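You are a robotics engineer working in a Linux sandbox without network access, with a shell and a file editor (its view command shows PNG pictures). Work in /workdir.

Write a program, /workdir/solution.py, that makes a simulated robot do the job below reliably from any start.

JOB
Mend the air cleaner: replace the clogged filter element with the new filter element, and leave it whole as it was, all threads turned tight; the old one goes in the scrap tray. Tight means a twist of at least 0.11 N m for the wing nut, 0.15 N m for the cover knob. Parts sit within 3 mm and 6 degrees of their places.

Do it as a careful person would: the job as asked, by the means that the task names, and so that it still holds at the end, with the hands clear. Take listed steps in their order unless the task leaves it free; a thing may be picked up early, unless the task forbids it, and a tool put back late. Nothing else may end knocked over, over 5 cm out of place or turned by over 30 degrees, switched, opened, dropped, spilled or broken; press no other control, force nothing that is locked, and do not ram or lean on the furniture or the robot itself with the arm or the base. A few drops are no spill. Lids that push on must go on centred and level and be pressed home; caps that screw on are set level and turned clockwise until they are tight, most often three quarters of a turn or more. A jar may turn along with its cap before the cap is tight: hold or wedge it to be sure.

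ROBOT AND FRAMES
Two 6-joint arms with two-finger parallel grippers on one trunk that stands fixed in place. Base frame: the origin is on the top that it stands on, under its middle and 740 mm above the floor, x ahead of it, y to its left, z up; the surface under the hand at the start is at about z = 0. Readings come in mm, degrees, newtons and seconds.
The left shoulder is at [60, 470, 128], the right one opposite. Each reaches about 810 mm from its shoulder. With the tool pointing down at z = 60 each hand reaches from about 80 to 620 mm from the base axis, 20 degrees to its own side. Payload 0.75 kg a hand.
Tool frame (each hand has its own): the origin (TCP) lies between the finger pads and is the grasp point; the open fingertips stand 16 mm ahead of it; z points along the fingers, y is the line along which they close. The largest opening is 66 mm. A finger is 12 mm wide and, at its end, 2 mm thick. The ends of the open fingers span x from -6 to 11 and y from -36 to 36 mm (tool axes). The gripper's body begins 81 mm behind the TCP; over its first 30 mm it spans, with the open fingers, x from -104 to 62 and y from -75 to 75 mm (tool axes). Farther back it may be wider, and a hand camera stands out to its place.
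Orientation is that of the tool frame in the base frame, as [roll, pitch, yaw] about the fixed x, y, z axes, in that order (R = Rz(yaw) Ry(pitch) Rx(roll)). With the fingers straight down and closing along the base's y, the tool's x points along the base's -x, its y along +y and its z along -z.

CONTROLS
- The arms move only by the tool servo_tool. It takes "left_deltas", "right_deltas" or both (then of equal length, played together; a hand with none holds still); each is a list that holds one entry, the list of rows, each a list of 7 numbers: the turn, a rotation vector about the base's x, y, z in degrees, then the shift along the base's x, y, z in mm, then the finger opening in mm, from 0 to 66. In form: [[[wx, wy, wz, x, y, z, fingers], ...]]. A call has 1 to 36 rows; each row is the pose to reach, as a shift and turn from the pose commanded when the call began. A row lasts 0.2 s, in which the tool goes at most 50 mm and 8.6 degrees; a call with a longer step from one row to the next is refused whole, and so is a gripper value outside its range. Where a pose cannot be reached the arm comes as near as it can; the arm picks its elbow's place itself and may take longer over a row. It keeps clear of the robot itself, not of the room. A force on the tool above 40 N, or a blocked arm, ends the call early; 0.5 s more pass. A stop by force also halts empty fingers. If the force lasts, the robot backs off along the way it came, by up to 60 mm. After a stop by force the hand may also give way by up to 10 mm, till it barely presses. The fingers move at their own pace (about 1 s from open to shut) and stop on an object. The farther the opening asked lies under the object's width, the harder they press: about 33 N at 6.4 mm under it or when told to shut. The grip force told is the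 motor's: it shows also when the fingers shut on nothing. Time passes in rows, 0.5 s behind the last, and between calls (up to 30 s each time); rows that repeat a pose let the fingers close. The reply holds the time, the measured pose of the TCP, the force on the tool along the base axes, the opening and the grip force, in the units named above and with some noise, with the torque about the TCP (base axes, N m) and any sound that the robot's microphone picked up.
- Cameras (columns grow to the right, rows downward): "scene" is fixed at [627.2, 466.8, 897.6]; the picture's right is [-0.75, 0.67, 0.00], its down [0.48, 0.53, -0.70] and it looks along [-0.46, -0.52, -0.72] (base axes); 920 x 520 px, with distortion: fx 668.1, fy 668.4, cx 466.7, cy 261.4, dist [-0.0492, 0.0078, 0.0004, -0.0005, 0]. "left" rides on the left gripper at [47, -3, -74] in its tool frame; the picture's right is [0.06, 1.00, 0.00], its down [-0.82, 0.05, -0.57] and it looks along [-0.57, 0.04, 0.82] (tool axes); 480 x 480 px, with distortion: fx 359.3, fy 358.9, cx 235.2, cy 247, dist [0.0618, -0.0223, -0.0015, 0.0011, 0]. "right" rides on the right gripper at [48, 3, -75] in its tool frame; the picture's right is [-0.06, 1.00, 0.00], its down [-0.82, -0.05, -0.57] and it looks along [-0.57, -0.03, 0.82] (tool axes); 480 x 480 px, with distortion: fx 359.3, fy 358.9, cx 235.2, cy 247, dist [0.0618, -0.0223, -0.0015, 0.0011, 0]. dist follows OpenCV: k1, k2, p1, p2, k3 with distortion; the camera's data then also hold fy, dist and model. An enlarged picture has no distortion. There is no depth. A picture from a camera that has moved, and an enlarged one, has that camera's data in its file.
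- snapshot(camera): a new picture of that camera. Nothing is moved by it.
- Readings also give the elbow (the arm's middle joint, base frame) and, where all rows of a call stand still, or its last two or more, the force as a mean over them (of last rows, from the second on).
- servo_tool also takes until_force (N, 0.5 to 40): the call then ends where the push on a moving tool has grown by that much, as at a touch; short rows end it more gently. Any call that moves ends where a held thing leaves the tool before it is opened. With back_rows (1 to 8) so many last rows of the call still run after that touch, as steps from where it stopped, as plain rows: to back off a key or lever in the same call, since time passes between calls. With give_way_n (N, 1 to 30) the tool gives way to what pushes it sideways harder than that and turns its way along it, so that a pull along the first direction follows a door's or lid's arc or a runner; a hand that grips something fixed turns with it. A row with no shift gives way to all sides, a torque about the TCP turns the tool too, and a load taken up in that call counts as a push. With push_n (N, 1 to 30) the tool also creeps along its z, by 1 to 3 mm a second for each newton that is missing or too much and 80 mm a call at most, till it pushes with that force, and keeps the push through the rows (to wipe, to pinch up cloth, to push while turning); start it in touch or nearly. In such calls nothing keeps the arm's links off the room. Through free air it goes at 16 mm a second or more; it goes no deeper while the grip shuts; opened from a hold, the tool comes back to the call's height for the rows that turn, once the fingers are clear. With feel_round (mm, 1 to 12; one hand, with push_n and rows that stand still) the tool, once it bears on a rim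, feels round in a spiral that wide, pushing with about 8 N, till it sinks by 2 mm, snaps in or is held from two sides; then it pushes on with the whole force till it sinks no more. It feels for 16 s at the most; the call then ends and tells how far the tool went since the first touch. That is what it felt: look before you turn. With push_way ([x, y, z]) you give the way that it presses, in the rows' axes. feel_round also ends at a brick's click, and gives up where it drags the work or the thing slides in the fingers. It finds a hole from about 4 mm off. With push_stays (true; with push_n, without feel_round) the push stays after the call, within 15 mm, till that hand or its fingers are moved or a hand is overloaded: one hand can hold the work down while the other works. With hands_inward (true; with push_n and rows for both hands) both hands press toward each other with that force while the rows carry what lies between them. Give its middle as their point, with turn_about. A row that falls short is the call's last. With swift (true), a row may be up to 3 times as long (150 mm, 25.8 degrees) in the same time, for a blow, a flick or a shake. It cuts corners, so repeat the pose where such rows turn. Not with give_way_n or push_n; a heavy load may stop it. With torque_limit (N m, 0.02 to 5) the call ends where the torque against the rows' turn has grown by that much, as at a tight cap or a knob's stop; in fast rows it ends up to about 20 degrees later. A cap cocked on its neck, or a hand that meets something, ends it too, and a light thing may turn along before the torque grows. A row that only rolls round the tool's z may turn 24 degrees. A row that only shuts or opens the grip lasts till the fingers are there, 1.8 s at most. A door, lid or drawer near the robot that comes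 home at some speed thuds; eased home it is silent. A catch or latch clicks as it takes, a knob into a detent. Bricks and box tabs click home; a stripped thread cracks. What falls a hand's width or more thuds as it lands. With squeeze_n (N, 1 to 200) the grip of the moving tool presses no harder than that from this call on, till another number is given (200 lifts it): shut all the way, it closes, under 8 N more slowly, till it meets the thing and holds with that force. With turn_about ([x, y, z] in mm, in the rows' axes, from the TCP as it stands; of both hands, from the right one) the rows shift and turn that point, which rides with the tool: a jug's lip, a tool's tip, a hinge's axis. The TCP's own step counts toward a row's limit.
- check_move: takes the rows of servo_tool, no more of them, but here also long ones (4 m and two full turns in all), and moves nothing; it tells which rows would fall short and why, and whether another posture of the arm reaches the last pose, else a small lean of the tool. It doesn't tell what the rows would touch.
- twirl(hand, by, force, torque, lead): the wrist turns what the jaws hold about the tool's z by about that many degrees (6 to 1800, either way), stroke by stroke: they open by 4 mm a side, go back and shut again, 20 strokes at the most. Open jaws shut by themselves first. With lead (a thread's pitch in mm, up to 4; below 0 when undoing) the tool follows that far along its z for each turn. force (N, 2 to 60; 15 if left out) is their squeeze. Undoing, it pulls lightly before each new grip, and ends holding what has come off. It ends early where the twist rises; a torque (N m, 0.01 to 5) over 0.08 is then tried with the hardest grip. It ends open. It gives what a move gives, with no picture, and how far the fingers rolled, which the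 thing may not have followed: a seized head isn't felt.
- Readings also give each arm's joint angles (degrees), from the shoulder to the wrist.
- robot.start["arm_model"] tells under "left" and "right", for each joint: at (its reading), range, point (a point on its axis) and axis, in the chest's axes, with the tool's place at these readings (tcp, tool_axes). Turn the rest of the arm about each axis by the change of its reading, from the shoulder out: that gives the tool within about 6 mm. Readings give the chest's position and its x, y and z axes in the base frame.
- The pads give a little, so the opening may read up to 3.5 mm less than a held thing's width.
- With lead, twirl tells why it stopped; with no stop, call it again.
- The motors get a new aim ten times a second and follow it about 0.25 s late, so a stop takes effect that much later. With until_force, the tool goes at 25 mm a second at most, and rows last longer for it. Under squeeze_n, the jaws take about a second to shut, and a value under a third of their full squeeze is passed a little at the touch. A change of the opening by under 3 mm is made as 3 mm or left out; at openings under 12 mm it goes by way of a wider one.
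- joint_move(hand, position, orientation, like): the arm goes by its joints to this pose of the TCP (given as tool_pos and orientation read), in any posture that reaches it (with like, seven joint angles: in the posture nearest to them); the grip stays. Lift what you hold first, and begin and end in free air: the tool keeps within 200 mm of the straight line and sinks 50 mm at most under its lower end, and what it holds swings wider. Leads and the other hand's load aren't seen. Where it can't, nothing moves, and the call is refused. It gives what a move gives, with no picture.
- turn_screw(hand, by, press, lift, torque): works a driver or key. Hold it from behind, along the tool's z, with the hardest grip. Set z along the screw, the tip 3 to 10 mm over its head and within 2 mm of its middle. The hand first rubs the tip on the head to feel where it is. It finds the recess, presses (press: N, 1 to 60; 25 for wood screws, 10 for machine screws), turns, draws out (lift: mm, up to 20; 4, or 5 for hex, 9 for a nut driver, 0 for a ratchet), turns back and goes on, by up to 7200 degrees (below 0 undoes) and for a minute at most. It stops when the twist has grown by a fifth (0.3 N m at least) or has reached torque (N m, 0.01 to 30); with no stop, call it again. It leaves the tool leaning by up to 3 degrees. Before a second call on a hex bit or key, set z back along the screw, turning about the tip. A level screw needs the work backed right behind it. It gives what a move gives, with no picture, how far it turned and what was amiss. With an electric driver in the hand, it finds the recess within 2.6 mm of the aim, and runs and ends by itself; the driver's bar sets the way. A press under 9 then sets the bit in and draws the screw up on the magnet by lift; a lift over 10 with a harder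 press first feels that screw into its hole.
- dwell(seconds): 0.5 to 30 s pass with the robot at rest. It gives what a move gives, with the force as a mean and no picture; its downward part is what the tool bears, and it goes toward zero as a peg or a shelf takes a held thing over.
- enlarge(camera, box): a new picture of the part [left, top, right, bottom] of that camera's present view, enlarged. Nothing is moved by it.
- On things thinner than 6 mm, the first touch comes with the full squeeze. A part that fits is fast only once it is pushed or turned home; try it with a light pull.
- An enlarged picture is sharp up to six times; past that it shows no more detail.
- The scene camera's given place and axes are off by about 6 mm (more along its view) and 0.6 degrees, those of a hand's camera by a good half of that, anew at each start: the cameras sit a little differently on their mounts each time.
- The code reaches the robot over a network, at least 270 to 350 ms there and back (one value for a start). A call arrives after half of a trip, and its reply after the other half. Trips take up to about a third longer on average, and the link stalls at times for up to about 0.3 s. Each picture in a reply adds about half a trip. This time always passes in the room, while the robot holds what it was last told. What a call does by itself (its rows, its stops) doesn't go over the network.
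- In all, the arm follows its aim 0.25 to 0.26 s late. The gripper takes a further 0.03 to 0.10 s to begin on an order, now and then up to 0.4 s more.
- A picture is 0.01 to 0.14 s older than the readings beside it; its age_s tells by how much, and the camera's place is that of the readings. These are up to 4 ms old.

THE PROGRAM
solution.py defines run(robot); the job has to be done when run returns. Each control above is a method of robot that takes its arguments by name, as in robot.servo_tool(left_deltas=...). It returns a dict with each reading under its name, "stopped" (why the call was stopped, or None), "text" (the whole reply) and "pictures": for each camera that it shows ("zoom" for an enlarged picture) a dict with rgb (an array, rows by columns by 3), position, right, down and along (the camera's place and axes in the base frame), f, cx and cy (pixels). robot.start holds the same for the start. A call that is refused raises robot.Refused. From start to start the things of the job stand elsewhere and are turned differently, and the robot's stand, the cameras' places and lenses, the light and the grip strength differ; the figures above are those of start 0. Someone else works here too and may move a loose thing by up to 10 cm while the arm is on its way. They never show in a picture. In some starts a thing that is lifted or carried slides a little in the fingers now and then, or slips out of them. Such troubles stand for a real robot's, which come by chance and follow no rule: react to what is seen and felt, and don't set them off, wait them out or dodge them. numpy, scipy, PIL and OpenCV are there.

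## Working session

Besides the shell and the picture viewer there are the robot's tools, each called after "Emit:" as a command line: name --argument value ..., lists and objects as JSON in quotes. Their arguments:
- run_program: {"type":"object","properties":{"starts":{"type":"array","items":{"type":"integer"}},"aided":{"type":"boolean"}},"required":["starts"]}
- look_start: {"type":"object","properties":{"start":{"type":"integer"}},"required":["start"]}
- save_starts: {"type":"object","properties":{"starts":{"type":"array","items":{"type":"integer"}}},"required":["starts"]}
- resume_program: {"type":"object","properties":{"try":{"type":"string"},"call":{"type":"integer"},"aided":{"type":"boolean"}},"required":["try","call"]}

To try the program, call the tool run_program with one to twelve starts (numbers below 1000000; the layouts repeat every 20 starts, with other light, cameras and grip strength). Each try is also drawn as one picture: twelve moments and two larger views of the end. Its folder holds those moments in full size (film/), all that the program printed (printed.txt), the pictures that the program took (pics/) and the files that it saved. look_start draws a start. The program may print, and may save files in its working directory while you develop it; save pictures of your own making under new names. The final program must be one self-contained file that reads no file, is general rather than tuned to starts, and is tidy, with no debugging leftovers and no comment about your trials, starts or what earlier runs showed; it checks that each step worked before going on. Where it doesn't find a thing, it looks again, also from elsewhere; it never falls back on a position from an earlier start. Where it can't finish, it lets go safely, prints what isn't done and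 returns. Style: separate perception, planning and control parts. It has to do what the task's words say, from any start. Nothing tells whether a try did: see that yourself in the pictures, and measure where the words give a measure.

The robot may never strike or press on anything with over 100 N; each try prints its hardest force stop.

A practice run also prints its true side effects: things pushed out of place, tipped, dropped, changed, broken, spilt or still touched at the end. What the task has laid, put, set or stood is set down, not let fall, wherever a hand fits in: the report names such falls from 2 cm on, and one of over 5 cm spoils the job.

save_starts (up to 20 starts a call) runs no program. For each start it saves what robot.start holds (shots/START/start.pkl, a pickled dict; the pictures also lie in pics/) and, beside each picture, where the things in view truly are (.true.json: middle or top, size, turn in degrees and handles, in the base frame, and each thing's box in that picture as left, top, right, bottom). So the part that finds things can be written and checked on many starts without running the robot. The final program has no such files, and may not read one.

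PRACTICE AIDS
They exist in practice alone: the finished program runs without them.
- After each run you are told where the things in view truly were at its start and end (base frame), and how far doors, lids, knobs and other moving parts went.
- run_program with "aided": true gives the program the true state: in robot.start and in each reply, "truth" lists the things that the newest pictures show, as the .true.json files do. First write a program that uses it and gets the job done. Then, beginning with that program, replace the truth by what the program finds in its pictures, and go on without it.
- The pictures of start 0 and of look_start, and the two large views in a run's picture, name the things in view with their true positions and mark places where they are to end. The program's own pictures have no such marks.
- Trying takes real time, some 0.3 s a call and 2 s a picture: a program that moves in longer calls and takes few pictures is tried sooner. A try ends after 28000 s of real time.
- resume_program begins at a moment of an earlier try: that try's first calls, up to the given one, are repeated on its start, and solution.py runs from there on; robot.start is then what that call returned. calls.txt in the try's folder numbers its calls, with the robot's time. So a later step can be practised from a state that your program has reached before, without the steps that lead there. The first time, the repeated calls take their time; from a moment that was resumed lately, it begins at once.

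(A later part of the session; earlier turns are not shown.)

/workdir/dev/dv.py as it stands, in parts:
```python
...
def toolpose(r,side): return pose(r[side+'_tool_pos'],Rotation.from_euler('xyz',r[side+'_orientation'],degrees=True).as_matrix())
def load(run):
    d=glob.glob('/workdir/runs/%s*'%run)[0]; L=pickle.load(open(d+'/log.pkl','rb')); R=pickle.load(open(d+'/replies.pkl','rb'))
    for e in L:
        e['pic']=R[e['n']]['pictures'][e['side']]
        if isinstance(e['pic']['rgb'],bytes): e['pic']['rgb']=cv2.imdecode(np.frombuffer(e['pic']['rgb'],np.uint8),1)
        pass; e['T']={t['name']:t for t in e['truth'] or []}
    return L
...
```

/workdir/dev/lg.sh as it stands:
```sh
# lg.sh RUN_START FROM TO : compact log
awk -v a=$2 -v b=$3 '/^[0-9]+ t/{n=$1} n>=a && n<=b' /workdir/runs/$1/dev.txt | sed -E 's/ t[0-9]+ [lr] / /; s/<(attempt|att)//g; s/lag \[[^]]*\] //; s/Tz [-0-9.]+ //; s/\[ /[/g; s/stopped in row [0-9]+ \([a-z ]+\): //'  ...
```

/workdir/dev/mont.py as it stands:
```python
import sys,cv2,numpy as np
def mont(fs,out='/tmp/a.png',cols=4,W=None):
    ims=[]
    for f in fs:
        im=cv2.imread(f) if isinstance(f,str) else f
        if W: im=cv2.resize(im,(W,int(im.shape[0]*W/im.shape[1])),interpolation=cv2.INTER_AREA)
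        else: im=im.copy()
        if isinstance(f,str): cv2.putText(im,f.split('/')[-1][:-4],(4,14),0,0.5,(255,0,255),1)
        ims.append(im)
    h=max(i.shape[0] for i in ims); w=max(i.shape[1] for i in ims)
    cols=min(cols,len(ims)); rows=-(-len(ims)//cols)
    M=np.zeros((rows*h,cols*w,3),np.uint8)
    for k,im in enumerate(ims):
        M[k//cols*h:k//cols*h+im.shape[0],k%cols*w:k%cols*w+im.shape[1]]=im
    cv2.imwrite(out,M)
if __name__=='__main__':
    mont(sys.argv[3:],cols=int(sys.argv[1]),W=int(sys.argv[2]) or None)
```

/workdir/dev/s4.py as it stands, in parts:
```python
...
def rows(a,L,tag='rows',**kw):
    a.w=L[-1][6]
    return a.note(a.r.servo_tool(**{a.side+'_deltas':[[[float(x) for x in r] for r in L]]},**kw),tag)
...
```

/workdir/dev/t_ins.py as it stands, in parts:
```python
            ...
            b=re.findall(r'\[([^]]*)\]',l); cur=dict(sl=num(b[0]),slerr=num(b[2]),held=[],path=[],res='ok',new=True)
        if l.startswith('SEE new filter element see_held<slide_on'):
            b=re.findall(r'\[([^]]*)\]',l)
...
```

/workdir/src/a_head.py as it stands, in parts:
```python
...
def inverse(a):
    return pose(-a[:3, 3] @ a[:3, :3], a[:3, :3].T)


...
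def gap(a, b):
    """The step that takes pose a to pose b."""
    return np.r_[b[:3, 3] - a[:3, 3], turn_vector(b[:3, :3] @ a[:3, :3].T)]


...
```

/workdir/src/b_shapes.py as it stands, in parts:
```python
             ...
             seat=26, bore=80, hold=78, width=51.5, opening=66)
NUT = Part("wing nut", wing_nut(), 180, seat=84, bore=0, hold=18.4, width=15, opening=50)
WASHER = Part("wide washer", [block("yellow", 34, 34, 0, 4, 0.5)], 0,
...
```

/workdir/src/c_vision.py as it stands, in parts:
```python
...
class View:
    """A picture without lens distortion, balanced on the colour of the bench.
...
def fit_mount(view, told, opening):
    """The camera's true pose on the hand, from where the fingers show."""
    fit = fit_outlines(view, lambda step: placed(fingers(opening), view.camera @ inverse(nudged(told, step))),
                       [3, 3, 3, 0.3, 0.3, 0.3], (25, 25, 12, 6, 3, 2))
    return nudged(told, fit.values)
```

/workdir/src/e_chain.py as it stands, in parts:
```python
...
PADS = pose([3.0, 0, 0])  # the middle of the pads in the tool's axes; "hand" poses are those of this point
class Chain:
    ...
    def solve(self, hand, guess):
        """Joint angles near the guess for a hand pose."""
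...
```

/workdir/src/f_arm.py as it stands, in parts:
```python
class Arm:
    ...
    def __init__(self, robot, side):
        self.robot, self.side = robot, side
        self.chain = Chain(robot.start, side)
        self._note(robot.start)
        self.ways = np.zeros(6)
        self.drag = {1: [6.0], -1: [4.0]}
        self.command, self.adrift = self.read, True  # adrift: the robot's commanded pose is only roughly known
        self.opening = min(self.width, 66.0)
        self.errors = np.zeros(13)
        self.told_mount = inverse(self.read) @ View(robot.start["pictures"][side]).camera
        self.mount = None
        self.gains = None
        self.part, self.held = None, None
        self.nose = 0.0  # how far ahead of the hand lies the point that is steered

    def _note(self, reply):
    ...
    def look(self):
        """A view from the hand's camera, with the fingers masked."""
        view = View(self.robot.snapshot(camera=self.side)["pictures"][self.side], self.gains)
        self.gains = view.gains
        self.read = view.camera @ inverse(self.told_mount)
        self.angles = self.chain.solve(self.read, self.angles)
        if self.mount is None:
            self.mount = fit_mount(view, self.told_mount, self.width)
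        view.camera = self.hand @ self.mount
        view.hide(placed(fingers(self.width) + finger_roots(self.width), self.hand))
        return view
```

```bash
cd /workdir && sh dev/lg.sh 036_start18 588 612 400 | sed -E 's/new filter element//; s/c0.* v[0-9.]+ //' | cut -c1-150;  sh dev/lg.sh 036_start19 538 566 400 | sed -E 's/new filter element//; s/c0.* v[0-9.]+ //' | cut -c1-150
```

```text
588 travel<fly<view_from [294.3 211.4 218. ] h-50 tl0.1 F [-7 7 -4] w 66.0  
590 travel<fly<approach [335.8 160.1 119.1] h-86 tl0.1 F [2 -1 4] w 66.0  
591 hover<approach<pick [336.6 159.1 108.3] h-86 tl0.1 F [1 -2 4] w 66.0  
592 hover<approach<pick [336.4 160.9 102. ] h-86 tl0.3 F [1 -2 4] w 66.0  
593 hover<approach<pick [336.8 160.7 94.8] h-86 tl0.3 F [0 -1 4] w 66.0  
SEE  see_on_bench<pick [340.9 160.3 0.8] moved [4. 0.2 -0.4 0.2 -0. -0.1] ERR [0.5 0.8 0.8] yaw 0.5 tilt 0.2/0
595 glide<pick<install [338.7 161.3 87. ] h-86 tl0.4 F [1 -2 4] w 66.0  
596 glide<pick<install [340. 161.9 77.1] h-86 tl0.8 F [0 -2 4] w 66.0  
597 glide<pick<install [340. 159.9 69.1] h-86 tl0.5 F [1 -2 3] w 66.0  
598 glide<pick<install [341.9 159.8 60.9] h-86 tl0.9 F [2 -1 4] w 66.0  
599 glide<pick<install [340.9 159.6 59.2] h-86 tl0.9 F [1 -1 3] w 66.0  
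600 glide<pick<install [340.7 159.5 56.4] h-86 tl0.9 F [1 -3 5] w 66.0  
601 glide<pick<install [340.7 159.7 54.4] h-86 tl1.0 F [1 -1 5] w 66.0  
SEE  see_on_bench<pick [341.4 160.4 0.5] moved [0.5 0.2 -0.3 -0.1 0. 0.1] ERR [1. 0.9 0.5] yaw 0.6 tilt 0.2/0
603 grip<grasp<pick [341.6 160.5 54. ] h-86 tl1.4 F [2 -3 7] w 44.4  
604 rise<pick<install [342. 160. 92.8] h-86 tl1.3 F [0 0 -8] w 44.4  
605 travel<fly<approach [193.6 123. 162.3] h-90 tl0.3 F [1 -2 5] w 44.1  
606 hover<approach<slide_on [192.3 121.6 154.1] h-90 tl0.2 F [1 -1 4] w 44.1  
607 hover<approach<slide_on [192. 121.8 149.1] h-90 tl0.0 F [0 -1 4] w 44.1  
608 hover<approach<slide_on [191.9 122.2 141.3] h-90 tl0.0 F [1 -2 4] w 44.1  
SEE  see_held<slide_on [191.8 121.7 82.8] moved [-0. 1. -4.7 -0.4 0. 0.1] ERR [0.3 1. -0.2] yaw 0.0 tilt 0.3/0
SEE  see_held<slide_on [191.8 121.9 82.8] moved [0. 1.2 -4.7 -0.1 0. 0.1] ERR [0.3 1.1 -0.2] yaw 0.0 tilt 0.0/0
610 glide<slide_on<install [192.5 120.9 137.9] h-90 tl0.1 F [0 0 3] w 44.1  
611 glide<slide_on<install [192.3 120.2 136.6] h-90 tl0.1 F [0 0 3] w 44.1  
612 glide<slide_on<install [192.2 119.6 133.1] h-90 tl0.2 F [0 -2 4] w 44.1  
539 travel<fly<view_from [302.6 193.9 219.9] h-47 tl0.3 F [1 -1 -5] w 65.6  
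541 travel<fly<approach [347.4 146. 115.2] h-64 tl0.1 F [1 0 4] w 65.6  
542 hover<approach<pick [347.5 146. 107.3] h-64 tl0.1 F [2 -1 4] w 65.6  
543 hover<approach<pick [348.3 146.8 99.9] h-64 tl0.6 F [0 -1 4] w 65.6  
544 hover<approach<pick [348.2 145.4 93.3] h-64 tl0.2 F [1 -1 4] w 65.6  
SEE  see_on_bench<pick [347.1 146.1 -0.5] moved [-1.8 0.6 -1.2 0.2 0.1 -0.1] ERR [-2.2 0.7 -0.5] yaw 0.5 tilt 0.2/0
546 glide<pick<install [346. 146.2 83.7] h-64 tl0.2 F [1 0 4] w 65.6  
547 glide<pick<install [345.5 146.3 74.6] h-64 tl0.3 F [0 -2 5] w 65.6  
548 glide<pick<install [346.5 147.7 66.2] h-64 tl0.3 F [1 0 4] w 65.6  
549 glide<pick<install [345.7 146.7 57.6] h-64 tl0.3 F [2 -2 4] w 65.6  
550 glide<pick<install [346.5 145.4 55.1] h-64 tl0.2 F [2 -2 5] w 65.6  
551 glide<pick<install [347.6 146.9 52.7] h-64 tl0.4 F [-1 -1 4] w 65.6  
SEE  see_on_bench<pick [346.8 146.1 -0.6] moved [-0.3 0. -0.1 -0.2 -0.1 -0. ] ERR [-2.5 0.8 -0.6] yaw 0.4 tilt 0.0/0
553 grip<grasp<pick [347.4 146.7 52.3] h-64 tl0.4 F [1 -2 6] w 44.5  
554 rise<pick<install [346.3 147.7 90.8] h-63 tl0.3 F [1 -2 -7] w 44.5  
555 travel<fly<approach [217. 64.9 162.5] h-90 tl0.2 F [0 -1 4] w 44.5  
556 hover<approach<slide_on [218.1 65.4 152.8] h-90 tl0.4 F [0 -1 4] w 44.5  
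557 hover<approach<slide_on [219.6 65.6 147.5] h-90 tl0.4 F [1 -2 3] w 44.5  
558 hover<approach<slide_on [219.1 65.5 140. ] h-90 tl0.2 F [0 -1 4] w 44.5  
SEE  see_held<slide_on [220. 65.3 86.5] moved [-0. -1.6 -0.2 -0.4 0. 0.1] ERR [-0.8 1.2 -0.5] yaw 0.3 tilt 0.4/0
SEE  see_held<slide_on [220. 65.4 86.6] moved [-0. -1.5 -0.1 -0.2 0. 0.1] ERR [-0.8 1.3 -0.4] yaw 0.3 tilt 0.3/0
560 glide<slide_on<install [217.7 65.6 133.8] h-91 tl0.4 F [1 -1 4] w 44.5  
561 glide<slide_on<install [218.3 65.9 131.2] h-90 tl0.5 F [1 -1 4] w 44.5  
562 trim<slide_on<install [219.1 66. 129.9] h-90 tl0.5 F [0 0 0] w 44.5  
563 trim<slide_on<install [219.5 65.1 130. ] h-91 tl0.5 F [2 -4 2] w 44.5  
564 trim<slide_on<install [219.3 65.4 129.6] h-91 tl0.5 F [2 -5 1] w 44.5  
565 glide<slide_on<install [217.9 66. 125.4] h-90 tl0.3 F [0 -2 4] w 44.5  
566 glide<slide_on<install [217.9 66.2 121.7] h-91 tl0.4 F [1 -2 4] w 44.5  
```

```bash
cd /workdir/dev && cat > t_creep.py <<'EOF'
from dv import *
for run in sys.argv[1:]:
    d=glob.glob('/workdir/runs/%s*'%run)[0]; L=pickle.load(open(d+'/log.pkl','rb')); R=pickle.load(open(d+'/replies.pkl','rb')); rows={}
    for e in L:
        r=R[e['n']-1]
        if e['side']+'_tool_pos' not in r: continue
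        a=toolpose(r,e['side'])@PADS; g=gap(a,e['read']); Rr=a[:3,:3]
        rows.setdefault(e['by'].split('<')[0]+'<'+e['by'].split('<')[1][:8],[]).append(np.r_[-(g[:3]@Rr)[0],(g[:3]@Rr)[1],g[2],g[3:]@Rr])
    print(run)
    for k,v in rows.items():
        v=np.array(v)
        if k.startswith(('see_held','pick')): print('  ',k.ljust(22),len(v),'mean',v.mean(0),'sd',v.std(0))
EOF
python t_creep.py 036_start18 036_start19 036_start4
```

```text
036_start18
   see_held<set_down      11 mean [ 0.96 -0.39 -0.17  0.02  0.02  0.04] sd [0.32 0.19 0.16 0.04 0.06 0.03]
   pick<install           21 mean [ 0.96 -0.41 -0.2   0.05  0.03  0.03] sd [0.22 0.27 0.35 0.03 0.04 0.04]
   see_held<slide_on      23 mean [ 0.9   0.01 -0.1   0.05 -0.02  0.06] sd [0.23 0.65 0.38 0.05 0.05 0.08]
   pick<scrap             2 mean [-0.14 -0.93 -0.43  0.04 -0.03 -0.02] sd [0.03 0.29 0.06 0.   0.01 0.03]
036_start19
   see_held<set_down      9 mean [-1.32  0.87 -0.41 -0.01  0.01 -0.03] sd [0.48 0.34 0.19 0.04 0.03 0.03]
   pick<install           16 mean [-1.39  0.69 -0.19  0.01 -0.   -0.03] sd [0.26 0.16 0.28 0.04 0.03 0.05]
   see_held<slide_on      18 mean [-1.22  0.07 -0.14 -0.02  0.03 -0.  ] sd [0.33 0.97 0.41 0.09 0.06 0.1 ]
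   pick<scrap             2 mean [ 0.1   1.32 -0.03 -0.04  0.06 -0.01] sd [0.07 0.08 0.03 0.02 0.01 0.03]
036_start4
   see_held<set_down      7 mean [-0.87 -0.49 -0.44  0.13  0.07  0.02] sd [0.43 0.52 0.31 0.04 0.09 0.04]
   pick<install           12 mean [-1.01 -0.86 -0.45  0.2   0.07  0.02] sd [0.25 0.31 0.29 0.07 0.07 0.04]
   see_held<slide_on      12 mean [-0.55 -0.82 -0.52  0.15  0.06  0.04] sd [0.81 0.28 0.76 0.1  0.15 0.03]
   pick<scrap             2 mean [-0.19  0.66 -1.17  0.04 -0.02 -0.01] sd [0.31 0.11 1.2  0.07 0.18 0.02]
```

```bash
cd /workdir/dev && cat > t_creep2.py <<'EOF'
from dv import *
for run in sys.argv[1:]:
    d=glob.glob('/workdir/runs/%s*'%run)[0]; L=pickle.load(open(d+'/log.pkl','rb')); R=pickle.load(open(d+'/replies.pkl','rb'))
    for side in ('left','right'):
        A=[];b=[]
        for e in L:
            r=R[e['n']-1]
            if e['side']!=side or side+'_tool_pos' not in r: continue
            a=toolpose(r,side); c=np.array(R[e['n']]['pictures'][side]['position'])
            A.append(np.c_[a[:3,:2],np.eye(3)[:,:2],a[:3,2]]); b.append(c-a[:3,3])
        A=np.vstack(A); b=np.ravel(b); x=np.linalg.lstsq(A,b,rcond=None)[0]; res=(b-A@x).reshape(-1,3)
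        a=toolpose(R[0],side); c=np.array(R[0]['pictures'][side]['position'])
        print(run,side,len(res),'hand',x[[0,1,4]],'base',x[2:4],'res',res.std(0),'start res',c-a[:3,3]-np.c_[a[:3,:2],np.eye(3)[:,:2],a[:3,2]]@x)
EOF
python t_creep2.py 036_start18 036_start19 036_start4 036_start6
```

```text
036_start18 left 160 hand [ 47.96  -2.91 -75.05] base [-0.75 -0.22] res [0.22 0.24 0.38] start res [-0.03 -0.22 -0.03]
036_start18 right 15 hand [ 47.88   3.12 -74.72] base [0.84 0.34] res [0.39 0.4  0.31] start res [-0.42 -0.23  0.03]
036_start19 left 141 hand [ 48.01  -2.84 -75.27] base [1.03 0.37] res [0.29 0.24 0.37] start res [ 0.1  -0.08 -0.03]
036_start19 right 17 hand [ 47.93   3.   -74.83] base [-0.45 -0.43] res [0.35 0.25 0.34] start res [-0.28 -0.37 -0.08]
036_start4 left 103 hand [ 47.96  -2.81 -75.01] base [0.19 0.66] res [0.25 0.28 0.47] start res [ 0.13 -0.08  0.11]
036_start4 right 15 hand [ 48.36   3.33 -74.47] base [0.5  0.01] res [0.37 0.52 0.58] start res [-0.47 -1.13  0.47]
036_start6 left 126 hand [ 47.97  -2.81 -75.02] base [-0.75  0.34] res [0.23 0.27 0.38] start res [ 0.08  0.39 -0.1 ]
036_start6 right 15 hand [ 47.91   2.92 -74.81] base [0.62 0.03] res [0.27 0.27 0.25] start res [-0.35 -0.16 -0.07]
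```

```bash
cd /workdir/dev && cat > t_creep3.py <<'EOF'
from dv import *
rows={}
for run in sys.argv[1:]:
    d=glob.glob('/workdir/runs/%s*'%run)[0]; L=pickle.load(open(d+'/log.pkl','rb')); R=pickle.load(open(d+'/replies.pkl','rb'))
    side=max(('left','right'),key=lambda s:sum(e['side']==s for e in L))
    A=[];b=[];by=[];RR=[];G=[]
    for e in L:
        r=R[e['n']-1]
        if e['side']!=side or side+'_tool_pos' not in r: continue
        a=toolpose(r,side); p=R[e['n']]['pictures'][side]; c=np.array(p['position'])
        A.append(np.c_[a[:3,:2],np.eye(3)[:,:2],a[:3,2]]); b.append(c-a[:3,3]); by.append(e['by'].split('<')[0]); RR.append(a[:3,:3]); G.append(gap(a@PADS,e['read'])[3:])
    AA=np.vstack(A); x=np.linalg.lstsq(AA,np.ravel(b),rcond=None)[0]; res=(np.ravel(b)-AA@x).reshape(-1,3)
    y=np.linalg.lstsq(AA,np.ravel(G),rcond=None)[0]; rr=(np.ravel(G)-AA@y).reshape(-1,3); print(run,'rot hand',y[[0,1,4]],'base',y[2:4],'res',rr.std(0))
    for k,r,q,M in zip(by,res,rr,RR): rows.setdefault(k,[]).append(np.r_[r@M,q@M])
for k,v in rows.items(): v=np.array(v); print(k.ljust(16),len(v),'mean',v.mean(0),'sd',v.std(0))
EOF
python t_creep3.py 036_start18 036_start19 036_start4 036_start6 036_start11
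```

```text
036_start18 rot hand [ 0.03 -0.04  0.04] base [0.07 0.01] res [0.05 0.04 0.08]
036_start19 rot hand [-0.01  0.02 -0.03] base [-0.02  0.01] res [0.05 0.05 0.1 ]
036_start4 rot hand [ 0.14 -0.02  0.03] base [0.12 0.01] res [0.08 0.05 0.08]
036_start6 rot hand [-0.07  0.05 -0.04] base [-0.01 -0.04] res [0.06 0.05 0.08]
036_start11 rot hand [ 0.04 -0.08 -0.04] base [0.01 0.04] res [0.06 0.04 0.1 ]
view_from        220 mean [ 0.04  0.01 -0.04 -0.    0.   -0.01] sd [0.33 0.3  0.38 0.05 0.06 0.09]
see_on_stud      180 mean [-0.01  0.02 -0.06  0.   -0.01  0.01] sd [0.24 0.22 0.36 0.05 0.06 0.11]
see_held         126 mean [-0.04 -0.03  0.17 -0.    0.01  0.01] sd [0.18 0.23 0.42 0.06 0.06 0.06]
set_down         36 mean [-0.07  0.04 -0.32  0.   -0.01  0.  ] sd [0.23 0.18 0.26 0.03 0.04 0.03]
pick             73 mean [ 0.02 -0.03  0.16  0.01 -0.   -0.01] sd [0.19 0.19 0.3  0.05 0.05 0.04]
```

```bash
cd /workdir && python - <<'EOF'
def sub(path, old, new, count=1):
    s=open(path).read()
    assert s.count(old)>=1, (path, old)
    if count==1: assert s.count(old)==1, (path, old, s.count(old))
    open(path,'w').write(s.replace(old,new))
sub('src/f_arm.py','''        view = View(self.robot.snapshot(camera=self.side)["pictures"][self.side], self.gains)
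        self.gains = view.gains
        self.read = view.camera @ inverse(self.told_mount)
        self.angles = self.chain.solve(self.read, self.angles)
        if self.mount is None:
            self.mount = fit_mount(view, self.told_mount, self.width)
''','''        self._note(self.robot.dwell(seconds=0.5))
        view = View(self.robot.snapshot(camera=self.side)["pictures"][self.side], self.gains)
        self.gains = view.gains
        if self.mount is None:
            self.mount = fit_mount(view, inverse(self.read) @ view.camera, self.width)
''')
sub('src/f_arm.py','''        self.told_mount = inverse(self.read) @ View(robot.start["pictures"][side]).camera
''','')
sub('src/f_arm.py','"""A view from the hand\'s camera, with the fingers masked."""','"""A view from the hand\'s camera once the arm has settled, with the fingers masked."""')
EOF
sh dev/lg.sh 036_start19 958 985 400 | sed -E 's/wing nut//; s/c0.* v[0-9.]+ //' | cut -c1-330 | awk '{ if (/stopped|force/) print; else print substr($0,1,140)}'; python - <<'EOF'
import pickle
R=pickle.load(open('/workdir/runs/036_start19/replies.pkl','rb')); print(R[971]['text'][:900])
EOF
```

```text
958 glide<slide_on<install [219. 61.4 130.7] h87 tl0.3 F [1 -1 3] w 15.4  
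959 glide<slide_on<install [219. 61.9 126.8] h87 tl0.5 F [0 0 4] w 15.4  
960 glide<slide_on<install [218.5 62.4 122.3] h87 tl0.4 F [0 0 4] w 15.4  
961 glide<slide_on<install [219.2 61.8 119. ] h87 tl0.4 F [-1 -1 4] w 15.4  
962 glide<slide_on<install [218.9 62.2 115.5] h87 tl0.4 F [1 -2 4] w 15.4  
963 glide<slide_on<install [219.2 61.8 112. ] h87 tl0.4 F [0 -1 3] w 15.4  
964 glide<slide_on<install [217.9 61.5 109.1] h87 tl0.2 F [2 -4 11] w 14.6  
965 glide<slide_on<install [218.4 61.8 113.1] h87 tl0.8 F [0 1 -6] w 14.7  
966 glide<slide_on<install [218.8 61. 117.8] h87 tl0.7 F [1 -2 -6] w 14.5  
SEE  see_held<slide_on [220.2 59.5 101.2] moved [-0.2 -0.6 -2.3 -1.2 0.5 -25. ] ERR [-0.5 -2.5 1.9] yaw 0.2 tilt 1.0/0
SEE  see_held<slide_on [220.3 60.2 100.5] moved [-0.1 0. -3. 0.2 0.1 -25.4] ERR [-0.5 -2.1 1.2] yaw -0.2 tilt 0.7/0
968 glide<slide_on<install [219.1 60.9 116.7] h87 tl0.9 F [0 -2 4] w 14.5  
969 trim<slide_on<install [219.4 61.4 116.3] h88 tl0.9 F [0 1 2] w 14.5  
970 glide<slide_on<install [219.5 61. 113.4] h87 tl1.0 F [0 -2 5] w 14.5  
971 glide<slide_on<install [217.6 61.2 111.2] h87 tl1.0 F [2 -2 1] w 14.5 the force on the tool passed its limit at 40 N (the readings are from after the 
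SEE  see_held<slide_on [219. 60.6 94.3] moved [-0.2 0.3 0.4 -1.4 0.6 5.2] ERR [-0.7 -2.5 1. ] yaw 0.3 tilt 0.8/1
SEE  see_held<slide_on [219.1 61.3 93.5] moved [-0. 1. -0.4 -0.2 -0.1 4.9] ERR [-0.7 -2. 0.2] yaw -0.0 tilt 0.8/1
973 roll<screw_tight<install [218.7 64.2 110.4] h-93 tl1.2 F [-5 9 -7] w 14.5  
974 relax<release<screw_tight [218.7 64.2 111.1] h-92 tl2.3 F [-4 8 -14] w 14.6  
975 grip<release<screw_tight [219. 63.9 112.1] h-92 tl2.3 F [2 -3 -3] w 50.5  
976 travel<grasp_to_turn<screw_tight [219.7 60.7 126.6] h87 tl0.7 F [1 0 -2] w 50.5  
SEE  sight_on_stud<see_on_stud [219.8 61.6 92.2] moved [0.1 -1.6 2. 0.2 -0.1 -23.1] ERR [0.1 -1.6 0.9] yaw -0.1 tilt 0.2/0
978 travel<grasp_to_turn<screw_tight [218.5 63.3 126.8] h67 tl0.2 F [-3 6 -1] w 50.5  
979 grip<grasp_to_turn<screw_tight [218.6 63.3 126.9] h67 tl0.2 F [-1 2 0] w 22.6  
980 glide<grasp_to_turn<screw_tight [219.3 62.5 126.7] h67 tl0.4 F [-1 2 2] w 22.6  
981 glide<grasp_to_turn<screw_tight [220.1 62.2 125.7] h67 tl0.7 F [1 -3 4] w 22.6  
982 glide<grasp_to_turn<screw_tight [220.1 62.5 124.8] h67 tl0.7 F [0 -2 4] w 22.6  
983 glide<grasp_to_turn<screw_tight [219.5 62.4 123.2] h66 tl0.7 F [1 -2 4] w 22.6  
984 glide<grasp_to_turn<screw_tight [219.4 62.3 122.3] h66 tl0.8 F [1 -3 3] w 22.6  
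985 glide<grasp_to_turn<screw_tight [219.8 62.4 121.9] h67 tl0.9 F [1 0 4] w 22.6  
time: 1361.0
left_tool_pos: [225.4, 67.5, 113.9]
left_orientation: [-180.0, -1.5, -88.7]
left_contact_force: [1.6, -2.2, 0.8]
left_torque: [0.28, 0.01, -0.03]
left_width: 14.5
left_grip_force: 21.9
left_joint angles: [67.4, 16.5, 0.0, 89.9, 0.6, 72.1, 158.5]
left_elbow: [114.9, 339.1, 398.9]
right_tool_pos: [219.3, -370.3, 297.3]
right_orientation: [176.8, 2.0, -133.3]
right_contact_force: [0.0, 0.7, 0.0]
right_torque: [-0.01, -0.01, 0.0]
right_width: 66.0
right_grip_force: 0.1
right_joint angles: [28.0, -31.2, 0.0, 105.5, 3.8, 104.8, -17.8]
right_elbow: [-32.0, -519.0, 416.1]
left joints allow a turn about the tool's z of: [330.0, -10.0]
chest position: [-0.1, -0.1, 128.0]
chest axes: [[1.0, 0.0, 0.0], [0.0, 1.0, 0.0], [0.0, 0.0, 1.0]]
stops so far: 1, the hardest at 40 N
stopped in row 1 (left hand): the force on the tool passed its limit at 40 N (the readings are from after the stop);
```

```bash
cd /workdir && grep -E 'SEE wing nut' runs/036_start6/dev.txt | head -n 24 | sed -E 's/SEE wing nut sight_on_stud<//' | cut -c1-150
```

```text
see_on_stud c0.76 s0.88 v0.81 [228.7 70.6 84.2] moved [0.2 1.4 0.2 0.1 0. 0.3] ERR [ 0.2 1.4 -0.1] yaw 0.3 tilt 0.1/0
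see_on_stud c0.52 s0.50 v0.86 [228.7 70.5 84.4] moved [ 0.2 1.3 -0.1 -0. 0. 13.4] ERR [ 0.2 1.3 -1. ] yaw 37.4 tilt 0.0/0
seek_on_stud c0.68 s0.73 v0.87 [228.7 70.2 84.5] moved [ 0.2 1. 0. 0.1 -0. -24.8] ERR [ 0.2 1. -0.8] yaw -0.8 tilt 0.1/0
see_on_stud c0.67 s0.74 v0.85 [228.7 70.5 84.7] moved [ 0.1 1.3 0.2 0.1 0.1 -24.3] ERR [ 0.2 1.3 -0.7] yaw -0.3 tilt 0.1/0
see_on_stud c0.67 s0.70 v0.86 [228.9 70.5 85.3] moved [ 0.4 1.3 0.2 0. 0.1 -22.4] ERR [ 0.4 1.3 -0.1] yaw 0.6 tilt 0.1/0
see_on_stud c0.67 s0.73 v0.86 [229. 70.5 85.7] moved [ 0.4 1.3 0.1 -0. 0.1 -21.7] ERR [ 0.5 1.3 -0.6] yaw 0.3 tilt 0.1/0
see_on_stud c0.55 s0.54 v0.86 [229. 70.6 86.7] moved [ 0.4 1.4 0.5 -0.1 0. 6.4] ERR [0.4 1.4 0.4] yaw 19.4 tilt 0.1/0
seek_on_stud c0.64 s0.74 v0.88 [228.5 70.1 86.3] moved [ -0. 0.9 0.1 0. -0. -13.5] ERR [-0. 0.9 -0. ] yaw -0.5 tilt 0.0/0
see_on_stud c0.57 s0.52 v0.87 [228.8 70.5 86.7] moved [ 0.3 1.3 0.5 -0.1 0. 6.7] ERR [0.3 1.3 0.3] yaw 19.7 tilt 0.1/0
seek_on_stud c0.63 s0.75 v0.88 [228.8 70.3 86.1] moved [ 0.3 1.1 -0.1 0. -0. -13.6] ERR [ 0.3 1.1 -0.2] yaw -0.6 tilt 0.0/0
see_on_stud c0.55 s0.50 v0.87 [229.1 70.3 85.9] moved [ 0.5 1.1 -0.3 -0. -0. 11. ] ERR [ 0.5 1.1 -0.5] yaw 24.0 tilt 0.0/0
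seek_on_stud c0.66 s0.73 v0.88 [228.7 70.3 86.1] moved [ 0.2 1.1 -0. 0. -0. -13.5] ERR [ 0.2 1. -0.2] yaw -0.5 tilt 0.0/0
see_on_stud c0.67 s0.79 v0.86 [229. 70.4 86.2] moved [ 0.5 1.2 0.1 0. 0. -13.1] ERR [ 0.5 1.2 -0.1] yaw -0.1 tilt 0.0/0
see_on_stud c0.80 s0.82 v0.87 [228.9 68.3 87.7] moved [ 0.4 -0.9 1. 0.2 -0.3 -3.7] ERR [ 0.3 -0.9 0.4] yaw 0.3 tilt 0.3/0
see_on_stud c0.68 s0.75 v0.89 [228.8 70.7 87.5] moved [ 0.2 1.5 0.8 0. -0. -3.8] ERR [0.2 1.4 0.1] yaw 0.2 tilt 0.0/0
see_on_stud c0.74 s0.85 v0.90 [228.7 70.7 88. ] moved [ 0.1 1.5 0.7 0. 0.1 -0.4] ERR [ 0.1 1.5 -0.4] yaw 0.6 tilt 0.1/0
see_on_stud c0.74 s0.85 v0.90 [228.6 70.6 88.3] moved [ 0.1 1.4 0.5 0.1 -0. -1. ] ERR [ 0.1 1.4 -0.1] yaw -0.0 tilt 0.1/0
see_on_stud c0.76 s0.83 v0.91 [229. 70.7 89.2] moved [ 0.4 1.5 0.9 0. 0. -2. ] ERR [ 0.4 1.5 -0.1] yaw -0.0 tilt 0.0/0
see_on_stud c0.77 s0.83 v0.93 [228.9 70.7 89.4] moved [ 0.4 1.5 0.6 0.1 0. -0.9] ERR [ 0.4 1.5 -1. ] yaw 0.1 tilt 0.1/0
see_on_stud c0.77 s0.87 v0.93 [228.9 70.7 90.6] moved [ 0.3 1.5 1.2 0.1 0. -1. ] ERR [0.4 1.5 0.3] yaw 0.0 tilt 0.1/0
see_on_stud c0.79 s0.87 v0.94 [229. 70.6 90.9] moved [ 0.4 1.4 1. -0.1 0. -0. ] ERR [ 0.4 1.4 -0.5] yaw -0.0 tilt 0.1/0
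SEE wing nut see_held<set_down c0.89 s0.81 v0.73 [159.3 271.7 22.6] moved [ 0.2 1.6 1.7 -0.7 -0. 2.3] ERR [0.7 2.2 0.3] yaw 0.2 tilt 0.6/0
SEE wing nut see_held<set_down c0.88 s0.79 v0.73 [159.2 272.1 23.1] moved [ 0.1 2. 2.2 -0.1 0. 2.3] ERR [0.6 2.5 0.8] yaw 0.2 tilt 0.4/0
SEE wing nut see_on_bench<set_down c0.81 s0.99 v1.00 [157.4 270.6 0.3] moved [-1.8 -1.3 0.3 -0.1 0.1 0.3] ERR [-0.1 1.1 -0. ] yaw 0.6 tilt 0.1/0
```

```bash
cd /workdir; ls; ls src dev; wc -l src/*.py
```

```text
__pycache__
dev
dev.txt
old
pics
runs
shots
solution.py
src
start0
dev:
build.sh
dv.py
e.py
e1.py
e2.py
geo.py
hook.py
kin.py
lg.sh
lib0.py
m_job.py
m_survey.py
mont.py
plate0.py
replay.py
s4.py
show.sh
t_band.py
t_clean.py
t_creep.py
t_creep2.py
t_creep3.py
t_el.py
t_err.py
t_err2.py
t_est.py
t_find.py
t_fing.py
t_fing2.py
t_fric.py
t_gl.py
t_ins.py
t_lk.py
t_map.py
t_nut.py
t_plot.py
t_rec.py
t_res.py
t_see.py
t_shape.py
t_sl.py
t_sl2.py
t_sl3.py
t_st.py
t_sur.py
t_tray.py
tr.sh
x1.py
x10.py
x11.py
x2.py
x3.py
x4.py
x5.py
x6.py
x7.py
x8.py
x9.py

src:
a_head.py
b_shapes.py
c_vision.py
d_plan.py
e_chain.py
f_arm.py
g_job.py
z_run.py
   95 src/a_head.py
  138 src/b_shapes.py
  332 src/c_vision.py
  124 src/d_plan.py
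   47 src/e_chain.py
  305 src/f_arm.py
  576 src/g_job.py
   10 src/z_run.py
 1627 total
```

```bash
cd /workdir; cat src/a_head.py src/b_shapes.py
```

```text
"""Replace the clogged filter element of an air cleaner with a two-armed robot.

Lengths are in mm and angles in degrees. Poses are 4 x 4 matrices.
"""
from collections import namedtuple
from functools import partial

import cv2
import numpy as np
from scipy.optimize import least_squares
from scipy.spatial.transform import Rotation


class Trouble(Exception):
    """A step could not be done."""


# ======================================================================
# Geometry
# ======================================================================

def turn(vector):
    """Rotation matrix of a rotation vector."""
    return cv2.Rodrigues(np.radians(np.asarray(vector, float)))[0]


def turn_vector(matrix):
    return Rotation.from_matrix(matrix).as_rotvec(degrees=True)


def axes_of(directions):
    """Rotation matrix with these three rounded directions as its columns."""
    return Rotation.from_matrix(np.array(directions, float).T).as_matrix()


def pose(position=(0, 0, 0), axes=None):
    result = np.eye(4)
    result[:3, 3] = position
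    if axes is not None:
        result[:3, :3] = axes
    return result


def upright(position, yaw=0.0):
    """Pose of a thing that stands level, with its long side along the yaw."""
    return pose(position, turn([0, 0, yaw]))


def downward(position, heading):
    """Hand pose with the fingers straight down and the camera looking along the heading."""
    return pose(position, turn([0, 0, heading]) @ np.diag([-1.0, 1.0, -1.0]))


def inverse(a):
    return pose(-a[:3, 3] @ a[:3, :3], a[:3, :3].T)


def carried(a, points):
    return np.asarray(points, float) @ a[:3, :3].T + a[:3, 3]


def nudged(a, step):
    """The pose shifted by step[:3] and turned about its own origin by step[3:]."""
    step = np.asarray(step, float)
    axes = turn(step[3:]) @ a[:3, :3] if len(step) > 3 else a[:3, :3]
    return pose(a[:3, 3] + step[:3], axes)


def gap(a, b):
    """The step that takes pose a to pose b."""
    return np.r_[b[:3, 3] - a[:3, 3], turn_vector(b[:3, :3] @ a[:3, :3].T)]


def yaw_of(a):
    return np.degrees(np.arctan2(a[1, 0], a[0, 0]))


def heading_of(hand):
    return np.degrees(np.arctan2(-hand[1, 0], -hand[0, 0]))


def tilt_of(a):
    return np.degrees(np.arccos(min(1.0, abs(a[2, 2]))))


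def wrapped(angle, period=360.0):
    return (angle + period / 2) % period - period / 2


def along(heading):
    return np.array([np.cos(np.radians(heading)), np.sin(np.radians(heading)), 0.0])


def norm(vector):
    return float(np.linalg.norm(vector))


# ======================================================================
# Shapes of the things: convex pieces, listed from the bottom up, with the
# origin under the middle and x along the long side. A piece without a
# colour only hides what lies behind it.
# ======================================================================

Piece = namedtuple("Piece", "colour points")


def oval(length, width, z, centre=(0, 0)):
    """Level outline with half-round ends; a circle if length and width are equal."""
    angles = np.radians(np.r_[np.linspace(-90, 90, 17), np.linspace(90, 270, 17)])
    ends = np.repeat([1, -1], 17) * (length - width) / 2
    return np.c_[centre[0] + ends + width / 2 * np.cos(angles),
                 centre[1] + width / 2 * np.sin(angles), np.full(34, float(z))]


def oblong(length, width, z):
    return np.array([[i * length / 2, j * width / 2, z] for i, j in ((1, 1), (-1, 1), (-1, -1), (1, -1))], float)


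def block(colour, length, width, low, high, bevel=0.0, outline=oval, **where):
    """A prism whose top and bottom edges are bevelled."""
    levels = ((low, bevel), (low + bevel, 0), (high - bevel, 0), (high, bevel))
    return Piece(colour, np.vstack([outline(length - 2 * cut, width - 2 * cut, z, **where) for z, cut in levels]))


def face(colour, length, width, z):
    return Piece(colour, oval(length, width, z))


def placed(shape, where):
    return [Piece(piece.colour, carried(where, piece.points)) for piece in shape]


def plain(shape):
    return [Piece(None, piece.points) for piece in shape]


def corners_of(shape):
    return np.vstack([piece.points for piece in shape])


def mirrored(piece, axis):
    return [piece, Piece(piece.colour, piece.points * (1 - 2 * np.eye(3)[axis]))]


def fingers(opening):
    """Both fingers in the hand's axes."""
    corners = np.array([[x, y, 16.2] for x in (5.7, -4.2) for y in (-0.1, 1.6)]
                       + [[x, y, -54] for x in (21.1, -25.5) for y in (4.9, 28.2)])
    return mirrored(Piece("black", corners + [0, opening / 2, 0]), 1)


def finger_roots(opening):
    corners = np.array([[x, y, z] for x in (24, -30) for y in (22, 60) for z in (-44, -60)])
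    return mirrored(Piece(None, corners + [0, opening / 2, 0]), 1)


def element(colour):
    return [block(None, 83, 45, 0, 41), block(colour, 83, 45, 41, 46, 0.9)]


def star_knob():
    levels = ((15.8, 4.4), (17.4, 7), (17.4, 18.4), (14.3, 22))
    return [block("dark grey", 18, 18, 0, 6)] + [
        Piece("dark grey", np.array([radius * along(phase + angle) + [0, 0, z]
                                     for radius, z in levels for angle in range(0, 360, 60)])) for phase in (0, 30)]


def wing_nut():
    """Its upright faces mirror what lies around, so only those that look up have a colour."""
    crest = [(4.5, 7.8), (13, 17.3), (17.7, 17.3)]
    sides, top = (np.array([[x, y, z] for x, z in profile for y in (-1.4, 1.4)])
                  for profile in (crest + [(19, 12), (7, 1)], crest))
    return ([block(None, 15.8, 15.8, 0, 7.8)] + mirrored(Piece(None, sides), 0)
            + [face("grey", 15.8, 15.8, 7.8), face("not grey", 8.8, 8.8, 7.8)] + mirrored(Piece("grey", top), 0))


PLATE = [block("green", 190, 120, 0, 10, 0.5, oblong)] + [
    block("grey", 8.7, 8.7, 10, 16.5, 0.8, centre=(i * 83.1, j * 48.1)) for i in (1, -1) for j in (1, -1)
] + [block(None, 127, 84, 10, 30)]
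STUD_TIP = 117.0
SLEEVE_TOP = 60.0
TRAY_FLOOR = 4.0


class Thing:
    """period is the turn after which it looks the same (0 if it is round); colour is what it is sought by."""

    def __init__(self, name, shape, period, colour=None):
        self.name, self.shape, self.period = name, shape, period
        self.height = corners_of(shape)[:, 2].max()
        self.colour = colour or next((piece.colour for piece in shape if piece.colour), None)


class Part(Thing):
    """A loose part of the cleaner.

    seat: the height of its underside on the cleaner; bore: how far above that its hole meets the stud;
    hold: the height of the hand above its underside; width, opening, squeeze: how it is gripped.
    """

    def __init__(self, name, shape, period, seat, bore, hold, width, opening, squeeze=200):
        super().__init__(name, shape, period)
        self.seat, self.bore, self.hold = seat, bore, hold
        self.width, self.opening, self.squeeze = width, opening, squeeze
        self.bulky = width > 40  # the fingers line up with its sides, and it blocks the hand's view


KNOB = Part("cover knob", star_knob(), 30, seat=110, bore=0, hold=21, width=33, opening=50)
COVER = Part("cover", [block("red", 118.2, 76, 3, 49), block("red", 67.6, 52.6, 45, 84, 3.3)], 180,
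             seat=26, bore=80, hold=78, width=51.5, opening=66)
NUT = Part("wing nut", wing_nut(), 180, seat=84, bore=0, hold=18.4, width=15, opening=50)
WASHER = Part("wide washer", [block("yellow", 34, 34, 0, 4, 0.5)], 0,
              seat=80, bore=0, hold=15, width=34, opening=52)
SEAL = Part("sealing washer", [block("blue", 27.5, 27.5, 0, 8, 0.9)], 0,
            seat=72, bore=0, hold=18.2, width=27, opening=44, squeeze=10)
OLD_ELEMENT = Part("clogged filter element", element("brown"), 180,
                   seat=26, bore=42, hold=53.5, width=44.6, opening=54)
NEW_ELEMENT = Part("new filter element", element("orange"), 180,
                   seat=26, bore=42, hold=53.5, width=44.6, opening=54)
PARTS = (KNOB, COVER, NUT, WASHER, SEAL, OLD_ELEMENT, NEW_ELEMENT)
TIGHT = {NUT: 0.11, KNOB: 0.15}  # N m
PITCH, THREAD_LENGTH = 1.05, 6.8

SLEEVE = Thing("foam sleeve", [block(None, 96, 58, 0, 34), face("pale", 96, 58, 34), face("not pale", 85, 47, 34)], 180)
CLEANER = Thing("air cleaner", PLATE + placed(COVER.shape, pose([0, 0, COVER.seat]))
                + placed(KNOB.shape, pose([0, 0, KNOB.seat])), 180, "red")
TRAY = Thing("scrap tray", [block(None, 160, 120, 0, 30, 0, oblong), Piece("grey", oblong(158, 118, 30))], 180)
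POST = Thing("post", [block(None, 90, 90, 0, 500)], 0)
RESERVED = Thing("room for the old element", plain(OLD_ELEMENT.shape), 180)


def stud(above):
    return [block(None, 6, 6, above, STUD_TIP)] if above < STUD_TIP else []
```

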